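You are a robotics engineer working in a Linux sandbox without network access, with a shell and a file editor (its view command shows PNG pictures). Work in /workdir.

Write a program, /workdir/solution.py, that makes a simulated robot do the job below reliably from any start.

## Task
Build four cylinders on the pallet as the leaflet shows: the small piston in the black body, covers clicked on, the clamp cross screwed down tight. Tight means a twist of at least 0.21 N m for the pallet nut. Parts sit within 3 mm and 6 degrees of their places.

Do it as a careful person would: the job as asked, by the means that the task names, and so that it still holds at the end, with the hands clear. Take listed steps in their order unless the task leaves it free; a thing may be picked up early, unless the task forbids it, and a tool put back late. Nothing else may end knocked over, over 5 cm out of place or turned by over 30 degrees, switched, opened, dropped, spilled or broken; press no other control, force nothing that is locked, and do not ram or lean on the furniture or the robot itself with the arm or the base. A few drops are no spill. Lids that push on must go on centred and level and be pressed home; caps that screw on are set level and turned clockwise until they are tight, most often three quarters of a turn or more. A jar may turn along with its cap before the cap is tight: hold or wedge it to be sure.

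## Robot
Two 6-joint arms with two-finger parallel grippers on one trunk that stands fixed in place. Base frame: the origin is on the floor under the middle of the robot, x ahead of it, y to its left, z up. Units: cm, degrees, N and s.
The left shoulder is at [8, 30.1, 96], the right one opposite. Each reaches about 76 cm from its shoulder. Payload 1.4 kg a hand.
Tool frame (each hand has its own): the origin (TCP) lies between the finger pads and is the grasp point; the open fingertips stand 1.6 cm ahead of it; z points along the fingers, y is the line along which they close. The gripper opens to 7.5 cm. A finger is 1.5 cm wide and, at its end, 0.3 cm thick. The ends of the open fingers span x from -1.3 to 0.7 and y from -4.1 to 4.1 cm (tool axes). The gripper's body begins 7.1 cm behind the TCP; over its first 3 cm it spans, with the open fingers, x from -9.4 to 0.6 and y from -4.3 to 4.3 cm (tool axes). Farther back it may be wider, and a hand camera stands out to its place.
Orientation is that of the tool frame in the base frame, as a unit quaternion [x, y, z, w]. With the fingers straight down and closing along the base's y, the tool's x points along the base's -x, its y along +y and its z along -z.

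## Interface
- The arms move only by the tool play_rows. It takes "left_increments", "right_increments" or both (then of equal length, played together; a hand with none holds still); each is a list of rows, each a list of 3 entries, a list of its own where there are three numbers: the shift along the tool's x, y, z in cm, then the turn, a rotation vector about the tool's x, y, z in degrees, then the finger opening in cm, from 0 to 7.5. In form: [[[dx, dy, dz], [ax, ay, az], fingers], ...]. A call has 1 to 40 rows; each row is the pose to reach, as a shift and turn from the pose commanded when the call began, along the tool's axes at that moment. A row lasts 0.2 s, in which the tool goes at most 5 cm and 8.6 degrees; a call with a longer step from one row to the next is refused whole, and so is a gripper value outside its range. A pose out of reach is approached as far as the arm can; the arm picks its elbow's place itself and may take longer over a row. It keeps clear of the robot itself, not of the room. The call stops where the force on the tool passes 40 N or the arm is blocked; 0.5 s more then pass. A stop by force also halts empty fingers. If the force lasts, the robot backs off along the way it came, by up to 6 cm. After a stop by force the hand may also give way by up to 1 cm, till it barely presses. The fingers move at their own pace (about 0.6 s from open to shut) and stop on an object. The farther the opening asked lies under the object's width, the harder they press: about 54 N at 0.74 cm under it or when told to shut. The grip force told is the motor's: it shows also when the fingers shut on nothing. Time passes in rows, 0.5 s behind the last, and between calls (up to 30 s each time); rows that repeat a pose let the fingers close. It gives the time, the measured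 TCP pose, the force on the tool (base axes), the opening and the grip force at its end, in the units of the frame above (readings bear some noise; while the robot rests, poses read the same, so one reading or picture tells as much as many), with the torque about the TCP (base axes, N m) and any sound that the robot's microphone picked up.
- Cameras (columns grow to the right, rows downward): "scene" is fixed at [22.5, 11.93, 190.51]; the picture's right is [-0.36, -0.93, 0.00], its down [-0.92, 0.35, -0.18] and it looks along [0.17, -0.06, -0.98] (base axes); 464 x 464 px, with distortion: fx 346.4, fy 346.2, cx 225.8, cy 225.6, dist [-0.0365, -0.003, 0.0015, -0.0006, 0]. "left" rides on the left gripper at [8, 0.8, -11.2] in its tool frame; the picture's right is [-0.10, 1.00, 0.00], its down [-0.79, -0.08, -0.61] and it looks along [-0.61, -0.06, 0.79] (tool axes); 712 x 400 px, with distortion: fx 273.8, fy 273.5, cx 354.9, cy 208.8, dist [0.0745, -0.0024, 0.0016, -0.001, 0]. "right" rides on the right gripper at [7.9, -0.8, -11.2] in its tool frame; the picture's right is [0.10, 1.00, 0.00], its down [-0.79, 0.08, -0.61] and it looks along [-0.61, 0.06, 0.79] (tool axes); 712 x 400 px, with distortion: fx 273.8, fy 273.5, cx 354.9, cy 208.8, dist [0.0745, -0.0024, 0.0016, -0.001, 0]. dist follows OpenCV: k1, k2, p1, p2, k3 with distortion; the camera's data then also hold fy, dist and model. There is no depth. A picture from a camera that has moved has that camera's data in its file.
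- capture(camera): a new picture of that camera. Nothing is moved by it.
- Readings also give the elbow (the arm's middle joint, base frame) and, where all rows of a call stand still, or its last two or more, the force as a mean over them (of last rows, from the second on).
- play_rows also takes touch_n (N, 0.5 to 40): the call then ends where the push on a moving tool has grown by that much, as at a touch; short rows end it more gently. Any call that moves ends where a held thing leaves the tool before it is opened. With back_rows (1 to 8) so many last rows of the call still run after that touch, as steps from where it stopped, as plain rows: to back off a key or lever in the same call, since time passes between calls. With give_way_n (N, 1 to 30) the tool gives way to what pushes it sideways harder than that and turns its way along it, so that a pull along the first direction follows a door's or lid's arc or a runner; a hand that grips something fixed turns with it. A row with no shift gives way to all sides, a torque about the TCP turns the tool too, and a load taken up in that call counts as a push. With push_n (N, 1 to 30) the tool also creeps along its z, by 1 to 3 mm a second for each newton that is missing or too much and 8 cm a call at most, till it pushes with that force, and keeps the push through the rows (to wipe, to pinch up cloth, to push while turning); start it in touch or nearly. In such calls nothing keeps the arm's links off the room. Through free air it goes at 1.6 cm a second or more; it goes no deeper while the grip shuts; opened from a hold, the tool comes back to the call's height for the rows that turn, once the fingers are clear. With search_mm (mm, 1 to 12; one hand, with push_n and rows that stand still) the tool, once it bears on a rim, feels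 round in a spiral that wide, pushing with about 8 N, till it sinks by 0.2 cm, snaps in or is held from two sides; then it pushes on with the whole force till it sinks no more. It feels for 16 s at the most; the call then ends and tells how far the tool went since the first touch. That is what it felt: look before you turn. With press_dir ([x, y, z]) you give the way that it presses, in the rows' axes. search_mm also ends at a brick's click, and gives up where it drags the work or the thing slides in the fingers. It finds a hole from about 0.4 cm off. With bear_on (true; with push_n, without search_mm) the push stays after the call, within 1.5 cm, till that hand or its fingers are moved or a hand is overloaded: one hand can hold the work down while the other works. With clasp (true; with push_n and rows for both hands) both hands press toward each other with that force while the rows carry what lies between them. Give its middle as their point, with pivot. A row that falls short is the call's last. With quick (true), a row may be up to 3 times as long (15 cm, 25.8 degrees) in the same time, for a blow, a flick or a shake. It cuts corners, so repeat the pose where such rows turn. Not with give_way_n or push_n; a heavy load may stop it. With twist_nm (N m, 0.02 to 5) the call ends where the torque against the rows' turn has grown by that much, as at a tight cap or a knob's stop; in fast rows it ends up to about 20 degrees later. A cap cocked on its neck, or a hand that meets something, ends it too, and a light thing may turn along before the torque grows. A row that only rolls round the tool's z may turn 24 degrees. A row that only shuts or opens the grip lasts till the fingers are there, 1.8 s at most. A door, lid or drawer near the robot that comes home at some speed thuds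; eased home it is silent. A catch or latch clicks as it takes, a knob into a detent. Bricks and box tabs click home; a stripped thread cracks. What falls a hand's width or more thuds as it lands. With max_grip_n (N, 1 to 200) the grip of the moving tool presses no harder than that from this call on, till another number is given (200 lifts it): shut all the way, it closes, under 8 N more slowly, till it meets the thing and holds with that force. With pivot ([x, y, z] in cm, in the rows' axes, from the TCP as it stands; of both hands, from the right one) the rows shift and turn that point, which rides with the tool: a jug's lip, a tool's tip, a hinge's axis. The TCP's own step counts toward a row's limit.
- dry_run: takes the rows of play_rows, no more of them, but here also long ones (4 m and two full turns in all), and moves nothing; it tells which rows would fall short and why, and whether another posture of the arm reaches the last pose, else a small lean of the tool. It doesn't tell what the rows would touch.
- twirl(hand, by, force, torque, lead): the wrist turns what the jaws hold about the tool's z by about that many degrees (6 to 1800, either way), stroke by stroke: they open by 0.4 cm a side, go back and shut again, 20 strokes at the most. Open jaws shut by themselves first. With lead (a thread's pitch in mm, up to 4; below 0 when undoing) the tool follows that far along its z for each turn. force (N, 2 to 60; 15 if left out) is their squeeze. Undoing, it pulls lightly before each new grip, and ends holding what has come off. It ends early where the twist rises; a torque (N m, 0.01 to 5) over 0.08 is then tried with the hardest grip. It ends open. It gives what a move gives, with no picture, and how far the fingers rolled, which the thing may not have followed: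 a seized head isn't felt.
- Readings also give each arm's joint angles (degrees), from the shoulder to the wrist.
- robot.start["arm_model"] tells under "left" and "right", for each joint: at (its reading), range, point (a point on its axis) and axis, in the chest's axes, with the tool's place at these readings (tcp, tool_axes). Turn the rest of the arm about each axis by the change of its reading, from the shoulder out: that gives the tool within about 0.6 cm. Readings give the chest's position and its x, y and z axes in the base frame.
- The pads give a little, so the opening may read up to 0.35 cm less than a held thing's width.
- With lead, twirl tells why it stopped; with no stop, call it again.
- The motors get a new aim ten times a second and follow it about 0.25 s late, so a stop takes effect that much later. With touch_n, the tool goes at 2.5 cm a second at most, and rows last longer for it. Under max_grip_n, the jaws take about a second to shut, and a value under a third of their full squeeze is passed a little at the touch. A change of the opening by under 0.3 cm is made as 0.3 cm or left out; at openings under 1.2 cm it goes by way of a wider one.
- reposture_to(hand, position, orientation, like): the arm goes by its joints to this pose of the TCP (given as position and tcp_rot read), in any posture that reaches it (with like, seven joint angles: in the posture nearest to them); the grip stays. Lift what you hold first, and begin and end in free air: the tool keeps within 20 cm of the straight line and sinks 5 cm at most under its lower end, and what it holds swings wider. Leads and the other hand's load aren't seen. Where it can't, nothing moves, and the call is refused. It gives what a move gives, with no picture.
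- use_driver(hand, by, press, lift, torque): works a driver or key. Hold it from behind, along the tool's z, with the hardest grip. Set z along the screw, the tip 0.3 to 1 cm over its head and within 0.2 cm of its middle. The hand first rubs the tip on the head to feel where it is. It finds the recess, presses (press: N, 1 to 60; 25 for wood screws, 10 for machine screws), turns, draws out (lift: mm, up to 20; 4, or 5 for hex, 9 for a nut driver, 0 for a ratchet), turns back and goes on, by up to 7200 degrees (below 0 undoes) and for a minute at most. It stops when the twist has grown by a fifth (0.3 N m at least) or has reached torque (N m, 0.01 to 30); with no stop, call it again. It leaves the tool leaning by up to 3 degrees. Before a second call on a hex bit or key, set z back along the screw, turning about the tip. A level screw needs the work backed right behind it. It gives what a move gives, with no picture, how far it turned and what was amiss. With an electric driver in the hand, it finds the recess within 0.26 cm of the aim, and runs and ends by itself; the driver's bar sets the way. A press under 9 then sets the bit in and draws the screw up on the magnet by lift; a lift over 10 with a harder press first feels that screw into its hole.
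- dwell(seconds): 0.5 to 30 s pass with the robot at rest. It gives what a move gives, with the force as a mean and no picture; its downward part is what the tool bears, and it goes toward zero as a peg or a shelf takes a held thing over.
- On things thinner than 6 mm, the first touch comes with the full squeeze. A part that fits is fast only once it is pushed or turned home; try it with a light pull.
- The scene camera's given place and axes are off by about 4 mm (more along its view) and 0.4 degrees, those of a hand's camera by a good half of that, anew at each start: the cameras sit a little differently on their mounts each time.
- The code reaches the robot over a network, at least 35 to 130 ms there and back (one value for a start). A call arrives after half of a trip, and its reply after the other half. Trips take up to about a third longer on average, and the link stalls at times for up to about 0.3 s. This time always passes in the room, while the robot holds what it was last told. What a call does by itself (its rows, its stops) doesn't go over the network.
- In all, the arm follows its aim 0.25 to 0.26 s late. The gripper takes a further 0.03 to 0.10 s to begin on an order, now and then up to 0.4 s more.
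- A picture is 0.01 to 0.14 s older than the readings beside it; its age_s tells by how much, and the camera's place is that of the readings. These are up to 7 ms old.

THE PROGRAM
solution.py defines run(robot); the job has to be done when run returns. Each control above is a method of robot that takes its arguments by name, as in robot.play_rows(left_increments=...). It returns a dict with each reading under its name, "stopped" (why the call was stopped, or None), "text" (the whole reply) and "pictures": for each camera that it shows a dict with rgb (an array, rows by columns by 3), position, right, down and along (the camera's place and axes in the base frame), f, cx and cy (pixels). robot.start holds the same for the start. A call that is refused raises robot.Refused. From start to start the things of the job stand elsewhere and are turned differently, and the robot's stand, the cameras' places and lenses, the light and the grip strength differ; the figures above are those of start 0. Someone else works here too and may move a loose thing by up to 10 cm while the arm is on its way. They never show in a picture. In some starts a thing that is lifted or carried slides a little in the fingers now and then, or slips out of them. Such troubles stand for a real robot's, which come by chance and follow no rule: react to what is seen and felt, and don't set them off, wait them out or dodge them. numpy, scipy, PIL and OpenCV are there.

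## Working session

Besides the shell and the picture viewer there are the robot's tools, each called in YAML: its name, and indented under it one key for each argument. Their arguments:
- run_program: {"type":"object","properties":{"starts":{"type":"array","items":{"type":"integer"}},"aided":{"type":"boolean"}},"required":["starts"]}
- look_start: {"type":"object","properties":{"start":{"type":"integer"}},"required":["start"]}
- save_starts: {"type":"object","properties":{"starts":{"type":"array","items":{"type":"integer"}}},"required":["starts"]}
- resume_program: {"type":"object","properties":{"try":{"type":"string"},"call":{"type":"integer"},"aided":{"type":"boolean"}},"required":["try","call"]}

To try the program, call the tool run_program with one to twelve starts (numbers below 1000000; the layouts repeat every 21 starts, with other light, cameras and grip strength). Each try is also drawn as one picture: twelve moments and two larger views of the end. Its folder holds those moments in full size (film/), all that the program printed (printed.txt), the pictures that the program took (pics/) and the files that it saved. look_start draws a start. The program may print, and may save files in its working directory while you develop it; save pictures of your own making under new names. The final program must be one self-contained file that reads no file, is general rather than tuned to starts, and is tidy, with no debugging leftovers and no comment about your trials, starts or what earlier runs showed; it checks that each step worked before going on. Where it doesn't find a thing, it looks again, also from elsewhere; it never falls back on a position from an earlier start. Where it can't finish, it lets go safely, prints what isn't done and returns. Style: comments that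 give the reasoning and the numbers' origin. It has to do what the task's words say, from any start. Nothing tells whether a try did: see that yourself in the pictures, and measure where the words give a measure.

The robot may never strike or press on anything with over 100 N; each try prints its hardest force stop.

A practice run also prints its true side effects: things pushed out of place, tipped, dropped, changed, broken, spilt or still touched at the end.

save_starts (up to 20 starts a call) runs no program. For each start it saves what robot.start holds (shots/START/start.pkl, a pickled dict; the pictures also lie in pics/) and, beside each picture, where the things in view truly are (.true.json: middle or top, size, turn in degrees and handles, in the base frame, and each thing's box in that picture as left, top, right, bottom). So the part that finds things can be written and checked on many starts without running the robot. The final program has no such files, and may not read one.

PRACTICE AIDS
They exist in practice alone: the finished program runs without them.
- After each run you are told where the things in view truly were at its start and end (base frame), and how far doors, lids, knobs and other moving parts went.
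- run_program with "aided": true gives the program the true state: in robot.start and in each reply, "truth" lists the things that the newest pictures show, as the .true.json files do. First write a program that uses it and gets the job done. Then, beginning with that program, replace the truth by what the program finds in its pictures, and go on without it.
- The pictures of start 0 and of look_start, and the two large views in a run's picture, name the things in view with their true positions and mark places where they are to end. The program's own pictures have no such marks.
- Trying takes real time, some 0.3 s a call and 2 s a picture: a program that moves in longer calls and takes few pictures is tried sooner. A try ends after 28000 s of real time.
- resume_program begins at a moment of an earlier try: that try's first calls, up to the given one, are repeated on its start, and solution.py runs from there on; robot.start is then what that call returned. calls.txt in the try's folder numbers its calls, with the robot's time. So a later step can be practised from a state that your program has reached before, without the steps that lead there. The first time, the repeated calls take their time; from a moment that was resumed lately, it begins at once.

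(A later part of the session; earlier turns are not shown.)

```bash
cd /workdir; cat tmp/key.sh tmp/lg.sh; for s in 68 73 74; do echo == $s; grep -E "HOP|FAIL|DROP|FALLEN|NOT SEEN|TROUBLE|RECOVER|PRESS|THREAD" runs/023_start$s/log.txt | cut -c1-170 | tail -n +6 | head -48; done
```

```text
#!/bin/bash
# key.sh RUN from to pattern
awk -v a=$2 -v b=$3 '{n=substr($1,2)+0} n>=a && n<=b' /workdir/runs/$1/log.txt | grep -E "${4:-HOP|TROUBLE|FAILURE|RECOVER|PRESS|wiggle|down to|taken|stands|DROP|pressed|STROKE|strokes|NOT SEEN|hangs}" | sed -E 's/ +/ /g; s/\[ /[/g; s/ \]/]/g; s/([^0-9])0\.([0-9])/\1.\2/g; s/9999+[0-9]//; s/0000+[0-9]//' | cut -c1-${5:-110}
#!/bin/bash
awk -v a=$2 -v b=$3 '{n=substr($1,2)+0} n>=a && n<=b' /workdir/runs/$1/log.txt | sed -E 's/ +/ /g; s/\[ /[/g; s/ \]/]/g; s/([^0-9])0\.([0-9])/\1.\2/g' | cut -c1-${4:-150}
== 68
[120 123] HOP black body [42.95 41.72] left cost 3.9 tilt 52 yaw 20 Grip lean 0 to 0 [59.64  3.94 75.8 ] True
[150 151] HOP red body [41.4  49.76] left cost 2.0 tilt 40 yaw 30 Grip lean 0 to 0 [59.5  10.73 75.8 ] True
[178 178] HOP red body [42.53  8.97] right cost 0.2 tilt 30 yaw 45 Grip lean 0 to 0 [52.86  3.77 75.8 ] True
[202 208] HOP silver body [48.08 31.37] left cost 0.0 tilt 20 yaw 0 Grip lean 0 to 0 [52.74 10.6  75.8 ] True
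[230 234] HOP small piston [ 42.04 -33.77] right cost 1.7 tilt 45 yaw -5 Grip lean 0 to 0 [59.73  3.95 76.2 ] True
[251 262] HOP large piston [ 37.01 -19.89] left cost 0.2 tilt 30 yaw -60 Grip lean 0 to 0 [59.51 10.72 76.2 ] True
[279 299] HOP large piston [ 49.58 -31.8 ] right cost 0.2 tilt 30 yaw 0 Grip lean 0 to 0 [52.85  3.77 76.2 ] True
[300 326] FAILURE no large piston is within reach
[300 326] TROUBLE no large piston is within reach 
== 73
[179 192] HOP small piston [ 51.32 -20.22] right cost 0.5 tilt 35 yaw 10 Grip lean 0 to 0 [60.98 -6.63 76.2 ] True
[203 218] HOP large piston [ 40.91 -38.73] right cost 1.9 tilt 40 yaw -15 Grip lean 0 to 0 [60.89  0.15 76.2 ] True
[223 242] HOP large piston [ 49.55 -42.77] right cost 0.0 tilt 25 yaw -15 Grip lean 0 to 0 [54.18 -6.62 76.2 ] True
[249 276] PRESS large piston right tilt 20
[259 288] PRESS large piston right tilt 20
[273 308] NOT SEEN large piston
[275 310] FALLEN? large piston [53.25 -7.07 78.79] lean 100
[281 325] FALLEN? large piston [59.34 -7.95 80.11] lean 99
[287 346] FALLEN large piston [55.   -7.31 76.38] lean 120
[287 346] HOP large piston [68.14 -1.25] left cost 2.5 tilt 50 yaw -25 Grip lean 0 to 0 [54.12 -6.64 76.2 ] True
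[444 555] FAILURE the large piston doesn't go in
[446 558] HOP large piston [68.14 -1.38] left cost 2.7 tilt 50 yaw -25 Grip lean 0 to 0 [54.11 -6.63 76.2 ] True
[593 743] NOT SEEN large piston
[597 753] FALLEN? large piston [58.74 -0.27 80.33] lean 75
[605 777] FALLEN? large piston [55.8  -6.57 80.97] lean 70
[611 790] FALLEN? large piston [56.88 -7.15 77.21] lean 20
[617 811] FALLEN? large piston [54.42 -6.1  77.72] lean 67
[640 869] FALLEN? large piston [ 76.45 -14.22  75.18] lean 69
[647 881] FALLEN? large piston [ 76.85 -11.32  75.32] lean 76
[653 894] FALLEN? large piston [ 76.2  -14.92  75.37] lean 57
[661 915] FALLEN? large piston [ 50.95 -11.82  74.98] lean 28
[667 929] FALLEN? large piston [52.67 -7.18 76.44] lean 128
[675 964] FALLEN? large piston [54.29 -5.87 78.2 ] lean 42
[681 977] FALLEN? large piston [54.29 -5.87 78.2 ] lean 42
[687 999] FALLEN? large piston [54.29 -5.87 78.2 ] lean 42
[695 1030] FALLEN? large piston [53.61  0.21 77.98] lean 82
[703 1054] FALLEN? large piston [ 76.67 -12.72  75.22] lean 85
[709 1065] FALLEN? large piston [ 78.21 -15.9   74.9 ] lean 31
[715 1077] FALLEN large piston [ 75.02 -14.67  76.63] lean 119
[715 1077] FAILURE no large piston is within reach
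[715 1077] TROUBLE no large piston is within reach 
== 74
[207 231] HOP large piston [42.43 12.61] left cost 0.2 tilt 30 yaw -25 Grip lean 0 to 0 [54.53  0.19 76.2 ] True
[230 258] HOP small piston [ 43.19 -34.73] right cost 0.0 tilt 20 yaw -5 Grip lean 0 to 0 [54.24 -6.63 76.2 ] True
[272 305] NOT SEEN small piston
[288 333] FALLEN? small piston [54.63 -6.25 76.85] lean 23
[294 344] FALLEN small piston [54.33 -6.55 76.36] lean 15
[299 354] NOT SEEN small piston
[313 377] FALLEN? small piston [53.94 -6.54 76.19] lean 3
[319 387] FALLEN? small piston [53.94 -6.54 76.19] lean 3
[325 401] FALLEN? small piston [53.94 -6.54 76.19] lean 3
[335 425] FALLEN? small piston [54.84 -6.57 78.09] lean 39
[341 435] FALLEN? small piston [54.84 -6.57 78.09] lean 39
[347 449] FALLEN? small piston [54.84 -6.57 78.09] lean 39
[355 467] FALLEN? small piston [ 78.28 -10.2   74.77] lean 59
[372 498] FALLEN? small piston [ 77.15 -13.11  76.22] lean 116
[382 517] FALLEN? small piston [37.59 67.94 75.39] lean 103
[390 535] FALLEN? small piston [41.99 68.5  74.55] lean 28
[396 546] FALLEN? small piston [46.51 69.85 74.96] lean 82
[402 560] FALLEN? small piston [57.97 67.86 74.95] lean 64
[410 574] FALLEN? small piston [62.51 69.46 74.66] lean 75
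[433 614] FALLEN? small piston [54.16 -6.78 76.09] lean 1
[439 625] FALLEN? small piston [54.16 -6.78 76.09] lean 1
[445 638] FALLEN? small piston [54.16 -6.78 76.09] lean 1
[489 694] FALLEN? small piston [33.86 68.52 75.29] lean 102
[497 712] FALLEN? small piston [38.61 64.23 75.51] lean 95
[503 722] FALLEN? small piston [50.11 67.22 74.48] lean 22
[530 769] FALLEN? small piston [54.04 -6.73 75.92] lean 1
[539 779] FALLEN? small piston [54.04 -6.73 75.92] lean 1
[548 793] FALLEN? small piston [54.04 -6.73 75.92] lean 1
[581 833] FALLEN? small piston [54.37 -6.3  77.99] lean 36
[593 845] FALLEN? small piston [54.37 -6.3  77.99] lean 36
[602 859] FALLEN? small piston [54.37 -6.3  77.99] lean 36
[631 898] FALLEN? small piston [54.18 69.64 74.85] lean 79
[676 963] FALLEN? small piston [54.05 -6.74 75.97] lean 1
[685 975] FALLEN? small piston [54.05 -6.74 75.97] lean 1
[697 990] FALLEN? small piston [54.05 -6.74 75.97] lean 1
[793 1088] FALLEN? small piston [ 78.14 -10.11  74.57] lean 55
[835 1141] FALLEN? small piston [ 80.1  -13.72  74.5 ] lean 64
[862 1181] FALLEN? small piston [38.01 68.7  74.86] lean 85
[870 1199] FALLEN? small piston [46.08 69.71 74.9 ] lean 75
[876 1212] FALLEN? small piston [42.11 68.3  74.46] lean 25
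[882 1224] FALLEN? small piston [58.42 67.72 74.47] lean 63
[888 1236] FALLEN small piston [62.93 69.57 74.24] lean 74
[888 1236] HOP small piston [62.93 69.57] left cost 4.7 tilt 55 yaw 60 Pinch lean 74 to 1 [41.88 27.01 73.98] False
[925 1283] HOP small piston [62.95 69.72] left cost 4.7 tilt 55 yaw 60 Pinch lean 76 to 1 [41.95 27.   73.98] False
[934 1293] HOP small piston [62.89 69.81] left cost 4.7 tilt 55 yaw 60 Pinch lean 76 to 1 [41.94 27.   73.98] False
[948 1309] HOP small piston [62.79 69.91] left cost 4.7 tilt 55 yaw 60 Pinch lean 76 to 1 [41.92 27.01 73.98] False
[962 1326] HOP small piston [62.66 70.  ] left cost 4.7 tilt 55 yaw 60 Pinch lean 76 to 1 [41.89 27.01 73.98] False
[976 1342] HOP small piston [62.56 70.08] left cost 4.7 tilt 55 yaw 60 Pinch lean 76 to 1 [41.87 27.01 73.99] False
```

```bash
cd /workdir; tmp/lg.sh 023_start68 1 119 170 | grep -vE "^\[[0-9]+ [0-9]+\] +(l|r|drift|hold)" | head -60
```

```text
[24 18] mount [-.03 .18 -.05 .01 .23 .01]
[43 32] mount [-.01 -.06 .32 .1 .24 .13]
[43 32] counts []
[43 32] HOP large piston [80.77 -22.21] right cost 11.1 tilt 66 yaw 5 Grip lean 0 to 0 [55. -21. 74.] False
[46 48] gap 3.9544194 miss [-.45 .1 4.73]
[51 51] gap 3.9544194 miss [.03 .11 .07]
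[60 59] FALLEN? large piston [82.04 -21.05 75.53] lean 102
[72 75] FALLEN? large piston [79.87 -21.05 76.95] lean 119
[79 83] FALLEN large piston [82.05 -20.98 75.44] lean 105
[79 83] HOP pallet [61.96 30.59] left cost .1 tilt 25 yaw -15 Grip lean 0 to 0 [56.14 7.25 75.] True
[83 95] gap 11.311938 miss [-.24 .12 7.1]
[89 100] gap 11.311938 miss [.03 .06 -.04]
[90 102] taken pallet width 1.52 off [-.02 -.02 .62]
[102 111] m4 [.12 .07 .01]
[111 117] m4 [-.1 .06 .04]
[112 118] down to 1.9099999999999997 [.07 .02 .21]
[113 119] down to 1.0 [.03 .03 .13]
```

```bash
cd /workdir; tmp/lg.sh 023_start73 223 275 190 | grep -v drift
```

```text
[223 242] look shift [.01 0. -.03] [-.04 .02 -0.] basepl:.97/55 pallet:.89/210 cover:.89/52 redbod:.83/60 blackb:.87/43 largep:.86/54 cover:.82/44 smallp:.62/50 largep:.78/11 silver:.89/54
[223 242] stands large piston [-.08 .06 .02] lean .7
[223 242] HOP large piston [49.55 -42.77] right cost .0 tilt 25 yaw -15 Grip lean 0 to 0 [54.18 -6.62 76.2] True
[224 246] r 15 rows [49.54 -42.58 83.56] lag [-.2 -.13 -.33] F [.4 .3 .4] T [-.01 0. .01] w 2.84 
[225 246] look shift [.01 .05 .03] [-.03 -.02 .04] clampc:.97/179 largep:.95/80 spring:.79/22 spring:.91/14
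[225 246] gap 18.0 miss [.22 .18 4.87]
[226 248] r 4 rows [49.23 -42.77 79.2] lag [-.1 -.07 -.3] F [.5 .6 .6] T [.02 .01 -.03] w 2.84 
[227 249] r 1 rows [49.18 -42.71 78.62] lag [.04 -.07 -.19] F [-1.4 0. 2.] T [.01 0. -.01] w 2.84 
[228 250] r 1 rows [49.37 -42.77 78.66] lag [0. -.01 -.13] F [-.7 1.1 .5] T [-.01 .01 -.04] w 2.84 
[229 250] look shift [-.01 .04 0.] [.03 -0. .01] clampc:1.00/162 largep:.98/93 spring:.77/26 spring:.79/9
[229 250] gap 18.0 miss [.02 -.03 -.06]
[230 251] r 1 rows [49.39 -42.71 78.67] lag [-.03 -.03 -.14] F [-.4 .7 .3] T [0. 0. -.01] w .84 
[230 251] taken large piston width .84 off [.2 -.01 .81]
[231 252] r 3 rows [49.13 -42.61 79.18] lag [.27 -.12 .55] F [0. -.1 -1.7] T [.03 0. -.03] w .84 
[232 252] hold share .98/77 surprise .3 loose [.01 -0. .03 .17 -.37 -0.] used [0. -.01 .02 .05 -.12 -0.]
[232 252] look shift [-.01 -.02 -.01] [0. .03 -.02] *largep:.98/77 clampc:.97/167 spring:.75/26 spring:.90/15
[233 256] r 16 rows [53.99 -6.8 85.24] lag [0. .08 -.09] F [.7 .9 -.3] T [-.01 .04 0.] w .84 
[234 256] hold share .70/66 surprise .3 loose [.03 0. .03 .16 -.45 -0.] used [.01 -0. .01 .05 -.18 -0.]
[234 256] look shift [-0. -.05 0.] [.06 .06 -.07] *largep:.70/66 basepl:.96/181 pallet:.92/362 cover:.78/41 redbod:.78/25 redbod:.88/45 blackb:.79/40 largep:1.00/5 clampc:.91/115 cover:.87/3
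[235 257] r 2 rows [53.98 -6.7 84.87] lag [.01 .07 -.35] F [.3 .6 -.3] T [.01 .04 .03] w .84 
[236 258] r 2 rows [53.97 -6.64 84.11] lag [.04 0. -.3] F [-2.5 -2.9 -.1] T [.02 .04 .03] w .84 
[237 258] hold share .69/68 surprise 32.2 loose [-.46 -.22 .05 -2.62 5.81 -0.] used [-.46 -.22 .05 -2.61 5.8 0.]
[237 258] look shift [.05 -.04 .03] [-.02 -.02 -.04] *largep:.69/68 basepl:.97/171 pallet:.94/361 cover:.78/41 redbod:.80/23 redbod:.77/47 blackb:.81/35 largep:1.00/3 clampc:.90/114 cover:.8
[238 260] r 2 rows [53.89 -6.72 83.61] lag [.15 .01 -.1] F [-7. -3.7 -.7] T [.02 -.01 -.06] w .84 
[239 261] r 1 rows [54.11 -6.69 83.55] lag [0. -.01 -.23] F [-2.5 -1.8 -.2] T [-.02 -.02 .03] w .84 
[239 261] m4 [.11 .02 .06]
[240 262] r 3 rows [54.2 -6.71 83.09] lag [-.16 -0. -.67] F [5.6 2.4 2.6] T [-.02 .09 0.] w .86 
[240 262] down to 2.1999999999999997 [.2 0. .43]
[240 262] wiggle .4275197824727144
[241 266] r 16 rows [54.14 -6.64 83.05] lag [-.63 -.28 -1.35] F [2.3 .4 4.4] T [-.01 .08 -.02] w .86 
[242 267] r 3 rows [54.2 -6.69 83.08] lag [-.16 -.02 -.65] F [2.3 .5 3.] T [-.02 .06 .01] w .86 
[242 267] down to 2.1999999999999997 [.2 .02 .41]
[243 267] hold share .57/78 surprise .9 loose [-0. -.01 .02 -.37 .84 0.] used [-.01 -.01 0. -.11 .24 0.]
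[243 267] look shift [-.08 .05 -.03] [-.06 .01 .07] *largep:.57/78 basepl:.97/205 pallet:.92/374 cover:.81/42 redbod:.99/12 redbod:.91/54 blackb:.70/32 clampc:.90/139 cover:.80/40 smallp:.48
[243 267] wiggle .38119115501129386
[244 271] r 16 rows [54.07 -6.62 82.23] lag [-.54 -.31 -.58] F [4.1 1.9 .5] T [0. -.01 .03] w .86 
[245 272] r 3 rows [54.25 -6.58 82.2] lag [-.19 -.13 .21] F [-2.9 -.6 -.6] T [-.01 .03 .04] w .86 
[245 272] down to 2.1999999999999997 [.24 .13 -.46]
[246 274] r 6 rows [54.4 -6.62 81.09] lag [-.35 -.09 -.46] F [5.6 3.3 -.6] T [.02 .03 .03] w .86 
[246 274] down to .4 [.39 .09 .23]
[247 275] r 1 rows [54.24 -6.63 80.99] lag [-.19 -.08 -.37] F [-.4 -1. .5] T [.03 -.02 .03] w 1.96 
[248 276] r 5 rows [54.23 -6.7 83.8] lag [.07 .07 .48] F [3.2 .4 -.1] T [.04 .02 .04] w 1.96 
[249 276] look shift [-.05 .02 -.04] [.01 .04 0.] basepl:.89/207 pallet:.90/410 cover:.69/31 redbod:.94/20 redbod:.79/64 blackb:.77/35 largep:.95/25 clampc:.93/148 cover:.92/39 smallp:.58/12
[249 276] stands large piston [.35 .15 -.33] lean .8
[249 276] PRESS large piston right tilt 20
[250 278] r 3 rows [54.61 -6.52 84.76] lag [.1 .12 .1] F [-.3 -.8 -.2] T [0. 0. 0.] w .0 
[251 278] look shift [-.02 .03 .01] [-.02 .01 .07] basepl:.95/188 pallet:.90/399 cover:.71/41 redbod:.84/22 redbod:.79/66 blackb:.79/43 largep:.91/15 clampc:.95/128 cover:.86/36 smallp:.62/3
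[252 280] r 3 rows [54.89 -6.33 84.27] lag [-.15 .06 -.41] F [2.6 1.2 .7] T [-.06 .08 .03] w .0 
[253 281] r 3 rows [54.55 -6.27 82.81] lag [-.03 -.08 -.05] F [-2.7 -2.4 -.2] T [-.03 .01 .01] w .0 
[254 282] r 1 rows [54.74 -6.45 82.84] lag [-.1 -.03 -.23] F [3.5 .8 .5] T [0. 0. -.02] w .0 
[255 286] r 16 rows [54.08 -6.65 80.59] lag [-.09 -.04 .28] F [-4.5 -2.8 -.1] T [.03 -.07 .05] w .0 
[256 286] r 1 rows [54.03 -6.78 80.6] lag [-.38 -.13 -.31] F [-1.6 -1.2 .5] T [-.02 .01 .01] w .0 
[256 286] pressed 4 [-.63 -.37 -1.76]
[257 287] r 1 rows [54.02 -6.79 80.56] lag [-.03 .1 .3] F [-.5 -.4 -.9] T [.02 -.03 -.02] w .0 
[258 288] r 3 rows [53.8 -6.97 82.89] lag [.12 .14 .44] F [-5.6 -2.3 -.9] T [.02 -.06 -.02] w .0 
[259 288] look shift [-.01 -0. -0.] [.01 -.01 .01] basepl:.96/216 pallet:.93/370 cover:.83/41 redbod:.92/17 redbod:.80/65 blackb:.73/32 clampc:.92/168 cover:.85/39 smallp:.54/26 largep:.79/3
[259 288] stands large piston [.29 .17 -0.] lean .2
[259 288] PRESS large piston right tilt 20
[260 290] r 3 rows [54.67 -6.44 84.86] lag [-.03 .05 -0.] F [.1 -.5 -.3] T [.01 .02 0.] w .0 
[261 290] look shift [.02 -.07 -0.] [-.03 .02 -.03] basepl:.94/185 pallet:.90/408 cover:.83/41 redbod:.83/23 redbod:.78/64 blackb:.78/44 largep:.90/13 clampc:.93/135 cover:.92/36 smallp:.59/
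[262 292] r 3 rows [54.64 -6.3 83.98] lag [-.05 -.06 -.22] F [-5.8 -2.9 .8] T [-.03 .01 .03] w .0 
[263 293] r 2 rows [54.68 -6.44 83.33] lag [-.12 -.02 -.38] F [.3 -.6 1.] T [-.03 .04 0.] w .0 
[264 294] r 2 rows [54.67 -6.38 82.63] lag [-.18 -.05 -.34] F [5.9 3.1 -.4] T [-.02 .03 -.02] w .0 
[265 298] r 16 rows [53.87 -6.66 80.69] lag [-0. -.04 .07] F [5.6 3.1 -.2] T [-.01 .06 -.03] w .0 
[266 299] r 3 rows [54.06 -6.76 80.08] lag [-1.25 -.54 -1.12] F [3. 1.8 -.2] T [0. -.01 .05] w .0 
[266 299] pressed 7 [-.55 -.36 -2.28]
[267 300] r 2 rows [53.92 -6.74 80.45] lag [-.05 .04 .3] F [-2.8 -1.1 -.6] T [.02 .02 -.01] w .0 
[268 301] r 3 rows [53.77 -6.97 83.1] lag [-.02 .18 .01] F [-8.3 -3.5 0.] T [.02 -.01 0.] w .0 
[269 301] look shift [-.02 .07 0.] [.02 -.01 .05] basepl:.96/215 pallet:.93/367 cover:.76/41 redbod:.92/17 redbod:.81/63 blackb:.75/33 clampc:.92/165 cover:.75/39 smallp:.60/30 largep:.13/52
[270 305] r 10 rows [50.01 -13.11 88.76] lag [-.06 0. .23] F [1.9 .8 .5] T [-.04 -.03 -.02] w 7.5 
[271 305] look shift [-.03 .07 -.05] [-.01 -.01 .09] basepl:.97/176 pallet:.76/294 cover:.76/21 redbod:.81/31 redbod:.85/40 blackb:.67/23 largep:.69/13 clampc:.98/170 smallp:.36/26 nut:.93/3
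[272 308] r 10 rows [46.5 -5.94 88.87] lag [-.04 .02 .13] F [1. 1.8 .2] T [.01 -.01 .01] w 7.5 
[273 308] look shift [-.08 -.08 -.07] [-.03 .13 -.12] basepl:.92/168 pallet:.86/293 cover:.74/11 redbod:.87/20 redbod:.81/43 blackb:.80/36 largep:.85/29 clampc:1.00/81 cover:.82/33 smallp:.6
[273 308] NOT SEEN large piston
[274 310] r 7 rows [47.24 -9.93 88.78] lag [-.01 -.05 .22] F [1.7 .5 .8] T [0. .05 -.02] w 7.5 
[275 310] look shift [-.09 .08 -.02] [-0. .09 .1] basepl:.92/147 pallet:.85/291 cover:.67/24 redbod:.88/27 redbod:.92/41 blackb:.82/34 largep:.75/39 clampc:.99/183 cover:.68/18 smallp:.71/24
[275 310] loose 4 .7969924812030076 26.6 5.0
[275 310] FALLEN? large piston [53.25 -7.07 78.79] lean 100
```

```bash
cd /workdir; cat tmp/crop.py; python tmp/crop.py 023_start73:232 023_start73:234 023_start73:237 023_start73:243 023_start73:249 023_start73:259
```

```text
# crop.py run:n:x:y:z[:half] ... raw pictures round a place (true base frame approx., by the logged tool pose)
import sys,re; sys.path.insert(0,'/workdir')
import dev,cv2,numpy as np
ims=[];lab=[]
for a in sys.argv[1:]:
    run,n,*c=a.split(':'); im=cv2.imread(f'/workdir/runs/{run}/look/{int(n):04d}.jpg')[:,:,::-1]
    if c: y0,y1,x0,x1=map(int,c); im=im[y0:y1,x0:x1]
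    ims.append(cv2.resize(im,None,fx=470/im.shape[1],fy=470/im.shape[1],interpolation=cv2.INTER_AREA)); lab.append(run[-2:]+':'+n)
dev.montage(ims,3,labels=lab,flip=False)
```

```bash
cd /workdir; c=130:530:500:900; python tmp/crop.py 023_start73:232:$c 023_start73:234:$c 023_start73:237:$c 023_start73:243:$c 023_start73:249:$c 023_start73:259:$c
```

```text
(no output)
```

View /workdir/tmp/a.png

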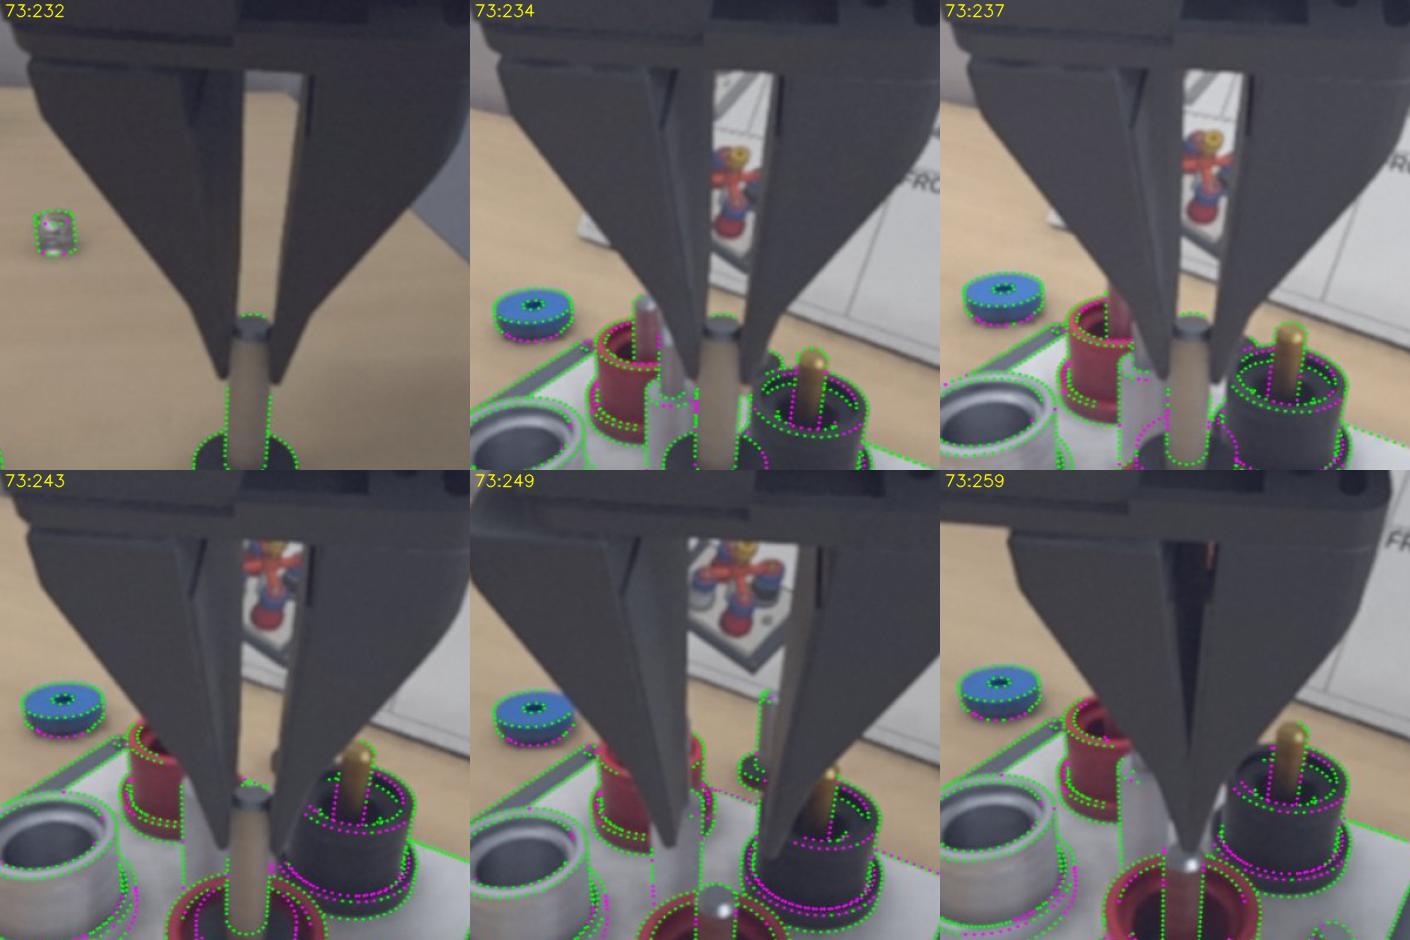

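```bash
cd /workdir; c=380:660:560:840; python tmp/crop.py 023_start73:232:$c 023_start73:234:$c 023_start73:237:$c 023_start73:243:$c 023_start73:249:$c 023_start73:259:$c 023_start73:261:$c 023_start73:269:$c 023_start73:271:300:580:560:840
```

```text
(no output)
```

View /workdir/tmp/a.png

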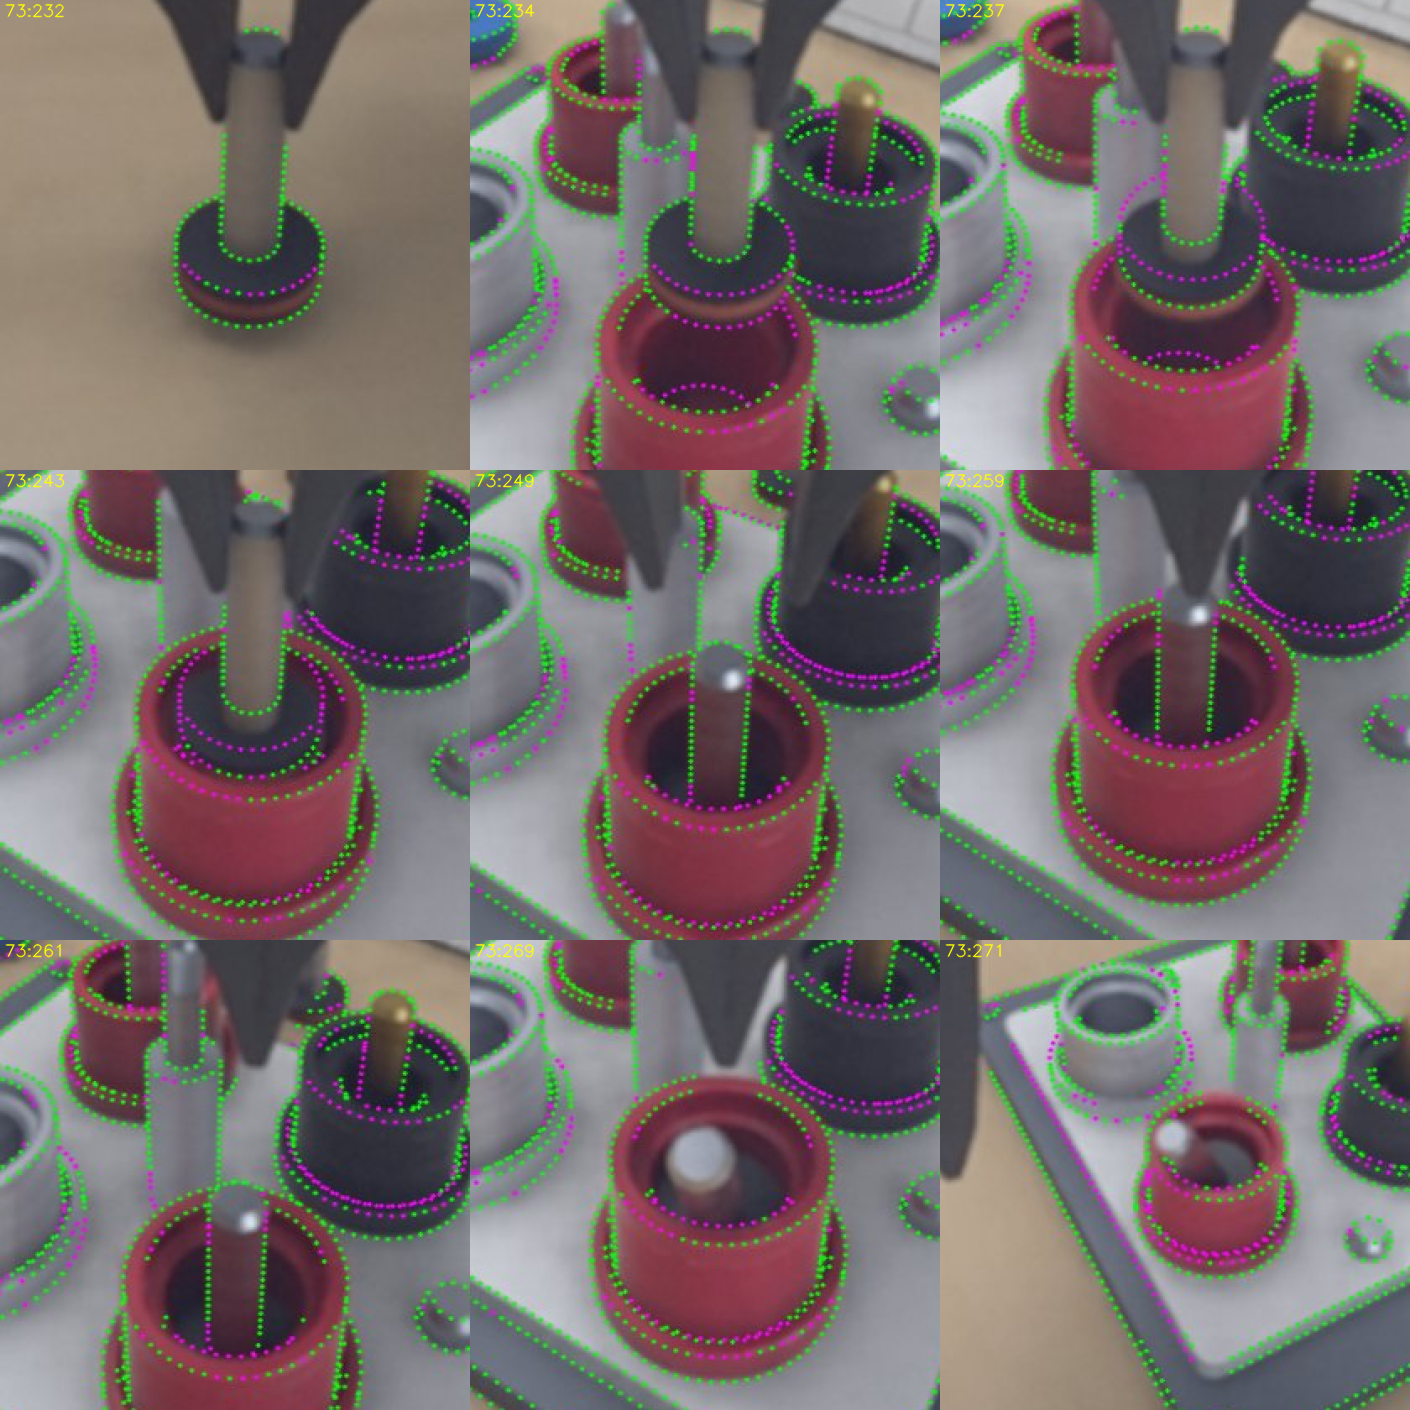

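```bash
cd /workdir; tmp/lg.sh 023_start74 230 300 170 | grep -vE "drift|looked for" | sed -E 's/ T \[[^]]*\]//; s/look shift \[[^]]*\] \[[^]]*\]/look/' | head -75
```

```text
[230 258] look basepl:.88/113 pallet:.94/337 largep:.82/56 spring:.95/16 redbod:.92/60 redbod:.86/62 clampc:.94/156 blackb:.95/48 silv
[230 258] stands large piston [-.03 -.04 .03] lean .2
[230 258] HOP small piston [43.19 -34.73] right cost .0 tilt 20 yaw -5 Grip lean 0 to 0 [54.24 -6.63 76.2] True
[231 262] l 16 rows [33.2 42.52 96.93] lag [-.01 .16 .07] F [0. -.4 -.4] w 2.05 
[232 264] r 9 rows [43.16 -34.77 83.5] lag [-.12 .05 -.3] F [.6 0. .5] w 2.78 
[234 264] look basepl:.97/57 pallet:.99/63 spring:.91/6 cover:1.00/42 clampc:.91/186 blackb:.97/14 nut:.97/29 smallp:.92/68 spring:.
[234 264] gap 7.3962784 miss [.09 -.11 4.8]
[235 267] r 4 rows [43.03 -34.57 79.19] lag [-.06 -.07 -.29] F [.1 .7 .8] w 2.78 
[236 267] r 1 rows [42.94 -34.72 78.57] lag [.08 -.04 -.14] F [-2.2 .2 1.2] w 2.78 
[237 268] r 1 rows [43.12 -34.7 78.66] lag [.05 -.03 -.09] F [-.8 .7 -1.1] w 2.78 
[239 268] look basepl:.99/51 pallet:.99/51 spring:.89/6 cover:.93/80 cover:.90/46 clampc:.93/149 blackb:.96/11 smallp:.94/84 spring:.98
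[239 268] gap 7.3962784 miss [.03 .11 -.07]
[240 270] r 1 rows [43.07 -34.6 78.66] lag [.07 -.12 -.03] F [-.1 -.2 -.8] w 2.78 
[241 271] r 1 rows [43.07 -34.61 78.68] lag [.07 -.11 -.05] F [-.4 .1 -.1] w .86 
[241 271] taken small piston width .86 off [.12 -.08 .84]
[242 272] r 3 rows [42.95 -34.69 79.5] lag [.19 -.03 .36] F [-.4 .4 -.8] w .86 
[244 272] hold share .95/55 surprise .5 loose [.02 0. .06 .07 -.14 0.] used [0. -.01 .03 .02 -.07 0.]
[244 272] look *smallp:.95/55 basepl:.97/54 pallet:.99/54 spring:.72/7 cover:.90/74 cover:.93/40 clampc:.94/165 blackb:.93/13 nut:1.0
[245 276] r 15 rows [54.13 -6.64 85.22] lag [-.1 -.1 -.07] F [-2.5 -1.2 .6] w .86 
[247 276] hold share .83/54 surprise .5 loose [.01 -.01 .05 .01 -.11 -0.] used [-0. -.02 .03 -.03 -.04 0.]
[247 276] look *smallp:.83/54 basepl:.97/142 pallet:.90/333 largep:.85/42 redbod:.99/38 redbod:.88/47 clampc:.96/48 blackb:.76/47 silv
[248 278] r 2 rows [53.8 -6.84 84.02] lag [.11 .01 .54] F [.1 .1 -1.] w .86 
[249 279] r 1 rows [54.11 -6.75 84.53] lag [.02 .03 .16] F [6.1 2.5 -.5] w .86 
[251 279] hold share .84/54 surprise .9 loose [-.03 -.05 .05 -.52 .51 0.] used [-.03 -.04 .03 -.2 .19 0.]
[251 279] look *smallp:.84/54 basepl:.99/151 pallet:.93/354 largep:.86/42 redbod:1.00/49 redbod:.89/46 clampc:.96/53 blackb:.78/49 si
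[252 281] r 2 rows [53.93 -6.73 83.57] lag [.11 .02 .39] F [2.4 1.1 -.5] w .86 
[253 282] r 1 rows [53.88 -6.8 83.23] lag [.22 .09 .57] F [1.4 1.3 -.9] w .86 
[253 282] m4 [-.14 -.07 -.24]
[254 283] r 3 rows [54.04 -6.69 85.49] lag [.13 .01 .43] F [-2.9 -1.2 -.6] w .86 
[256 283] hold share .85/54 surprise .6 loose [.02 0. .06 .01 -.15 -0.] used [0. -.02 .03 -.01 -.08 0.]
[256 283] look *smallp:.85/54 basepl:.98/144 pallet:.91/327 largep:.88/42 redbod:.99/37 redbod:.88/47 clampc:.98/49 blackb:.75/48 sil
[257 284] r 2 rows [54.16 -6.67 85.05] lag [.02 0. .01] F [.9 .3 .2] w .86 
[258 286] r 2 rows [53.93 -6.75 83.83] lag [.11 .02 .35] F [2.5 .5 -.9] w .86 
[259 286] hold share .78/54 surprise .5 loose [-0. -.02 .05 -.13 .12 -0.] used [-.01 -.02 .03 -.07 .05 0.]
[259 286] look *smallp:.78/54 basepl:.98/150 pallet:.92/376 largep:.81/42 redbod:.99/59 redbod:.84/47 clampc:.97/64 blackb:.77/56 si
[260 287] r 1 rows [53.88 -6.8 83.7] lag [.25 .08 .45] F [1.1 1. -.3] w .86 
[261 288] r 1 rows [53.98 -6.83 83.69] lag [.24 .16 .21] F [.7 1.1 0.] w .86 
[261 288] m4 [-.04 -.09 .22]
[262 289] r 3 rows [54.25 -6.61 83.14] lag [-0. -.01 -.27] F [.2 .4 -.6] w .86 
[262 289] down to 2.1999999999999997 [.23 .12 .49]
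[262 289] wiggle .4917098044554109
[263 293] r 16 rows [53.72 -6.75 82.08] lag [-.27 -.19 -.02] F [-2.6 -2.7 -.5] w .86 
[264 294] r 4 rows [54.07 -6.86 82.09] lag [.18 .24 .82] F [-.7 -.5 -.8] w .86 
[264 294] down to 2.1999999999999997 [.05 -.13 -.56]
[265 296] r 6 rows [54.17 -6.6 81.37] lag [.08 -.01 -.29] F [-.6 -1.1 1.7] w .86 
[265 296] down to .4 [.15 .13 .52]
[266 297] r 1 rows [54.23 -6.54 81.07] lag [.02 -.08 0.] F [.5 -.1 -.2] w 2.05 
[267 299] r 5 rows [54.45 -6.47 84.69] lag [.01 .05 .16] F [-2.2 -.6 -.4] w 2.05 
[268 299] look basepl:.98/138 pallet:.92/335 largep:.86/42 spring:.91/10 redbod:1.00/37 redbod:.86/48 clampc:.94/48 blackb:.80/62 silv
[269 302] r 9 rows [49.81 -13.07 88.63] lag [.06 -.08 .38] F [.7 .7 -.7] w 7.46 
[270 302] look basepl:.97/195 pallet:.89/325 cover:.98/48 largep:.82/30 spring:.87/12 redbod:.92/37 redbod:.83/36 clampc:.88/143 black
[271 305] r 10 rows [46.4 -5.91 88.57] lag [-.03 -.04 .44] F [1.8 -.5 .2] w 7.46 
[272 305] look basepl:.98/204 pallet:.91/387 largep:.84/43 spring:.99/11 redbod:.93/44 redbod:.81/20 clampc:.97/170 blackb:.73/41 s
[272 305] NOT SEEN small piston
[273 308] r 7 rows [47.19 -9.81 88.66] lag [-.02 -.21 .35] F [1.9 1.1 .2] w 7.46 
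[274 308] look basepl:.97/183 pallet:.79/347 spring:.99/11 redbod:.91/44 redbod:.88/33 clampc:.94/210 blackb:.83/42 silver:.88/20 lar
[275 313] r 5 rows [40.96 -4.33 88.7] lag [-.05 .07 .31] F [-2.1 -1.7 -1.7] w 7.46 
[276 313] look basepl:.98/198 pallet:.92/360 cover:1.00/12 largep:.92/37 redbod:.94/34 redbod:.77/37 clampc:.95/158 cover:1.00/30 bl
[277 317] r 6 rows [40. -16.4 88.79] lag [-.08 -.09 .22] F [1.5 1.3 .2] w 7.46 
[278 317] look basepl:.98/143 pallet:.89/189 cover:.89/54 cover:.67/60 redbod:.96/24 redbod:.97/5 clampc:.94/101 cover:1.00/7 blackb:
[279 321] r 6 rows [53.97 -10.11 90.08] lag [-.21 .02 -1.12] F [-6.9 -4. -1.6] w 7.46 
[280 321] look basepl:.06/144 pallet:.16/296 largep:.16/36 spring:.00/11 redbod:.23/36 redbod:.06/36 clampc:.04/87 blackb:.24/43 silver:.22/2
[281 322] r 2 rows [53.76 -10.17 90.02] lag [-.01 .08 -1.04] F [-6.9 -2.2 -1.5] w 7.46 
[283 322] look basepl:.93/150 pallet:.91/323 largep:.89/36 spring:.90/11 redbod:.95/41 redbod:.91/36 clampc:.91/111 blackb:.76/43 sil
[284 329] r 8 rows [50.37 -13.51 88.81] lag [.09 -0. .2] F [2.6 1.1 .6] w 7.46 
[286 329] look basepl:.96/200 pallet:.91/310 cover:1.00/43 largep:.76/30 spring:.88/12 redbod:.98/35 redbod:.89/31 clampc:.89/128 blac
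[287 333] r 5 rows [44.55 -6.97 89.06] lag [.26 -.13 -.05] F [1.4 1.5 .8] w 7.46 
[288 333] look basepl:.97/261 pallet:.90/354 cover:.89/53 largep:.84/24 spring:.89/11 redbod:.95/43 redbod:.79/10 blackb:.81/39 silve
[288 333] loose 1 1.0 15.0 11.5
[288 333] FALLEN? small piston [54.63 -6.25 76.85] lean 23
[289 338] r 6 rows [52.56 -9.36 87.6] lag [-.11 .08 -.59] F [.6 .6 .6] w 7.46 
[290 338] look basepl:.94/159 pallet:.90/368 largep:.93/29 spring:.94/12 redbod:.95/51 redbod:.90/36 cover:1.00/28 blackb:.74/50 silve
[291 340] r 8 rows [51.2 -8.11 86.62] lag [.07 .12 .42] F [1.4 .5 -.8] w 7.46 
[292 340] look basepl:.96/163 pallet:.88/372 largep:.80/36 spring:.99/13 redbod:.92/56 redbod:.86/37 clampc:.94/123 blackb:.83/53 s
[293 344] r 8 rows [51.07 -6.32 87.23] lag [-.03 .07 -.2] F [-.9 -1. -.9] w 7.46 
```

```bash
cd /workdir; tmp/lg.sh 023_start68 43 60 170 | grep -vE "drift|looked for"; ls runs/023_start68/look | sed -n 1,8p
```

```text
[43 32] r 5 rows [33.35 -42.71 96.91] lag [-.16 .03 .09] F [-2.5 1.1 -.3] T [0. -.05 -.03] w 7.49 
[43 32] mount [-.01 -.06 .32 .1 .24 .13]
[43 32] look shift [-.43 .39 -.39] [2.83 .85 -.47] basepl:.96/211
[43 32] look shift [.43 -.09 -.11] [-.1 .51 -.7] basepl:.97/176 clampc:.95/104 cover:.94/46 cover:.96/46 redbod:.81/60 nut:1.00/19 largep:.89/37
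[43 32] look shift [.19 -.16 .11] [-.16 -.1 .07] basepl:.96/33 cover:.95/42 cover:.88/41 redbod:.98/28 nut:.93/14
[43 32] look shift [-.42 -.34 .13] [-.82 .25 -.05] basepl:.95/34 cover:.80/30 cover:1.00/5 redbod:1.00/7 nut:1.00/13 cover:1.00/41 cover:.93/44 spring:.77/11
[43 32] look shift [-.34 .09 -.05] [-.17 .04 -.05] basepl:.92/78 pallet:.96/209 cover:.79/33 silver:.67/33 redbod:.99/56 blackb:.97/56
[43 32] look shift [-.05 -.05 .05] [-.05 .08 -.07] basepl:.96/171 pallet:.94/440 silver:.47/33
[43 32] look shift [.14 .38 .19] [-2.68 -2.81 1.39] basepl:.98/183 clampc:.99/190 cover:.81/27 cover:.98/40 redbod:.99/50 nut:1.00/11 spring:.55/14 cover:.78/31 cover:.86
[43 32] look shift [-.08 -.12 -.02] [-.21 -.16 .14] basepl:.96/148 clampc:.99/144 cover:.80/49 cover:.91/44 redbod:.97/39 nut:1.00/35 spring:.58/11 cover:.71/10 cover:.91
[43 32] look shift [.18 -0. -.02] [.12 -.54 -.21] basepl:1.00/49 cover:.95/43 cover:.92/38 redbod:.98/46 nut:1.00/4 largep:.92/41 cover:.79/14
[43 32] look shift [-.03 .03 .03] [.17 -.09 -.06] cover:.97/34 cover:.93/29 redbod:.99/34 nut:1.00/13 largep:.70/47 spring:.91/8 spring:.84/7 smallp:1.00/20 spring:.94/5
[43 32] look shift [-.14 .03 -.23] [.6 .2 .07] clampc:.98/122 largep:.85/41 smallp:.64/33 spring:.94/10 spring:.86/9
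[43 32] look shift [.05 .04 -.08] [.15 .11 .06] basepl:.99/67 clampc:.99/157 spring:.54/11 largep:.92/31 largep:.73/46 spring:.96/12 spring:.85/11
[43 32] counts []
[43 32] HOP large piston [80.77 -22.21] right cost 11.1 tilt 66 yaw 5 Grip lean 0 to 0 [55. -21. 74.] False
[44 48] r 17 rows [78.61 -22.32 83.41] lag [.05 -.09 -.13] F [-1.7 .1 .1] T [-.02 0. .04] w 2.85 
[46 48] look shift [.14 .05 .1] [.06 -.05 .01] largep:.88/59
[46 48] gap 3.9544194 miss [-.45 .1 4.73]
[47 49] r 4 rows [79.17 -22.25 79.28] lag [.08 -.21 -.14] F [-.5 -1.4 1.4] T [-.04 .1 -.01] w 2.85 
[48 50] r 1 rows [79.24 -22.36 78.9] lag [.03 -.23 -.27] F [-4.4 .2 1.] T [-.03 .02 -.01] w 2.85 
[49 51] r 1 rows [79.22 -22.32 78.8] lag [.02 -.28 -.3] F [-1.2 .9 -.2] T [.02 0. -.01] w 2.85 
[51 51] look shift [.02 .04 .04] [-0. .03 -0.] largep:.84/91
[51 51] gap 3.9544194 miss [.03 .11 .07]
[52 52] r 1 rows [79.13 -22.45 78.28] lag [.1 -.23 .2] F [-5.4 -1. 1.7] T [.01 -.06 0.] w 2.85 
[53 53] r 1 rows [79.38 -22.39 79.24] lag [-.09 -.23 -.27] F [.9 .2 .1] T [.04 -.03 -.02] w 2.85 
[54 54] r 1 rows [79.04 -22.43 78.31] lag [.09 -.19 .2] F [.7 0. -1.1] T [0. .06 -.02] w 2.85 
[55 54] r 1 rows [79.18 -22.43 78.91] lag [.12 -.16 .06] F [-3.3 .3 0.] T [.03 -.01 -.02] w 2.85 
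[56 55] r 1 rows [79.26 -22.4 79.2] lag [.03 -.18 -.23] F [.2 -.8 -.9] T [.02 -.03 .03] w .0 
[57 56] r 1 rows [79.27 -22.43 79.09] lag [.02 -.15 -.12] F [-1.5 .4 .4] T [.02 0. 0.] w 2.81 
[58 59] r 12 rows [63.58 -23.94 88.7] lag [.11 -.08 .3] F [.5 -.6 -.2] T [.01 -.01 0.] w 7.49 
[60 59] look shift [-.02 -.04 -.05] [-.06 .04 .03] basepl:1.00/28 clampc:.98/163
[60 59] loose 13 1.0000000000000002 25.400000000000002 .0
[60 59] FALLEN? large piston [82.04 -21.05 75.53] lean 102
0043.jpg
0046.jpg
0051.jpg
0060.jpg
0063.jpg
0066.jpg
0069.jpg
0072.jpg
```

```bash
cd /workdir; python tmp/crop.py 023_start68:46:250:650:500:900 023_start68:51:250:650:500:900 023_start68:60 023_start74:259:380:660:560:840 023_start74:268:380:660:560:840 023_start74:270:280:560:560:840 023_start74:272:280:560:560:840 023_start74:290:280:560:560:840 023_start74:294:280:560:560:840; cat tmp/dump.py | head -30; sed -n 60,100p dev.py
```

```text
# dump.py RUN sol.py : replays, stores the world before and after each look
import sys,os,pickle,copy; sys.path.insert(0,'/workdir')
import dev,numpy as np
run,sol=sys.argv[1:3]
os.makedirs('/workdir/tmp/ds/'+run,exist_ok=True); os.chdir('/workdir/tmp/ds/'+run)
src=open(sol).read().replace("cv2.imwrite('look/","0 and cv2.imwrite('look/")
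S={}; exec(compile(src,sol,'exec'),S)
out=[]
def snap(w):
    ix=lambda t: w.things.index(t) if t in w.things else None
    return copy.deepcopy(dict(things=[{**vars(t),'kind':t.kind.name} for t in w.things],doubt=w.doubt.astype(np.float64),
      eyes=[dict(mount=e.mount,given_mount=e.given_mount,gain=e.gain,opening=e.opening,hold=e.hold,taken=e.taken,load=ix(e.load),values=e.errors.values,posture=e.errors.posture) for e in w.eyes]))
ov=S['World'].open_view; ln=S['World'].learn; cur={}
def open_view(self,eye,data,rd):
    cur.clear(); cur.update(n=S['_R'][0].n,eye=self.eyes.index(eye),before=snap(self),read=rd); return ov(self,eye,data,rd)
def learn(self,view,scatter=None):
    ln(self,view,scatter); a=snap(self); del a['doubt']
    out.append({**cur,'after':a,'tool':view.camera()@np.linalg.inv(view.eye.mount),'scatter':{self.things.index(t):v for t,v in (scatter or {}).items() if t in self.things},
       'shares':{self.things.index(t):(view.shares[t],view.counts[t]) for t in view.shares if t in self.things}})
S['World'].open_view,S['World'].learn=open_view,learn
r=dev.Replay('/workdir/runs/'+run,*map(int,sys.argv[3:]))
try: S['run'](r)
except r.End: pass
pickle.dump(out,open('looks.pkl','wb')); print(run,len(out))
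    st=np.array(fit.poses)[e.owner]; X=np.einsum('kij,kj->ki',st[:,:3,:3],e.own)+st[:,:3,3]
    for uv,f,c in zip(pic.project(X),fit.found,e.change):
        col=((0,255,0) if c else (0,255,255)) if f else ((255,0,255) if c else (255,255,255))
        cv2.circle(im,tuple(np.rint(((uv+0.5)*s-0.5)*8).astype(int)),int(max(4,2.5*s)),col,-1,cv2.LINE_AA,3)
    return im
def pics2(run,start):
    L=pickle.load(open(f'/workdir/runs/{run:03d}_start{start}/log.pkl','rb'))
    return {e[1]:e[3] for e in L if e[0]=='pic'},L
class Replay:
    replay=True
    class Refused(Exception): pass
    class End(BaseException): pass
    def __init__(s,folder,upto=10**9):
        s.f=open(folder+'/rec.pkl','rb'); s.n=0; s.t=0; s.upto=upto; s.start=s.next()[2]
    def next(s):
        try: name,kw,rep=pickle.load(s.f)
        except EOFError: raise s.End()
        for p in rep.get('pictures',{}).values(): p['rgb']=cv2.imdecode(p['rgb'],1)
        return name,kw,rep
    def __getattr__(s,name):
        def call(**kw):
            s.n+=1
            if s.n>s.upto: raise s.End()
            n,k,rep=s.next()
            if n!=name: print('replay diverges at',s.n,name,n); raise s.End()
            if 'refused' in rep: raise s.Refused(rep['refused'])
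            s.t=rep.get('t',s.t); return rep
        return call
def records(folder):
    r=Replay(folder); out=[('start',{},r.start)]
    try:
        while 1: out.append(r.next())
    except r.End: return out
def looks(folder,ns,cols=2,crop=None,scale=.5,name='/workdir/tmp/a.png'):
    ims=[cv2.imread('%s/look/%04d.jpg'%(folder,n))[:,:,::-1] for n in ns]
    if crop: ims=[i[crop[0]:crop[1],crop[2]:crop[3]] for i in ims]
    montage([cv2.resize(i,None,fx=scale,fy=scale,interpolation=cv2.INTER_AREA if scale<1 else cv2.INTER_CUBIC) for i in ims],cols,name,ns,flip=False)
def scatter(panels,cols,xl,yl,size=220,name='/workdir/tmp/a.png'):
    ims=[]
    for title,X,Y,C in panels:
        im=np.full((size,size,3),255,np.uint8); f=lambda x,y:(int((x-xl[0])/(xl[1]-xl[0])*(size-1)),int((yl[1]-y)/(yl[1]-yl[0])*(size-1)))
```

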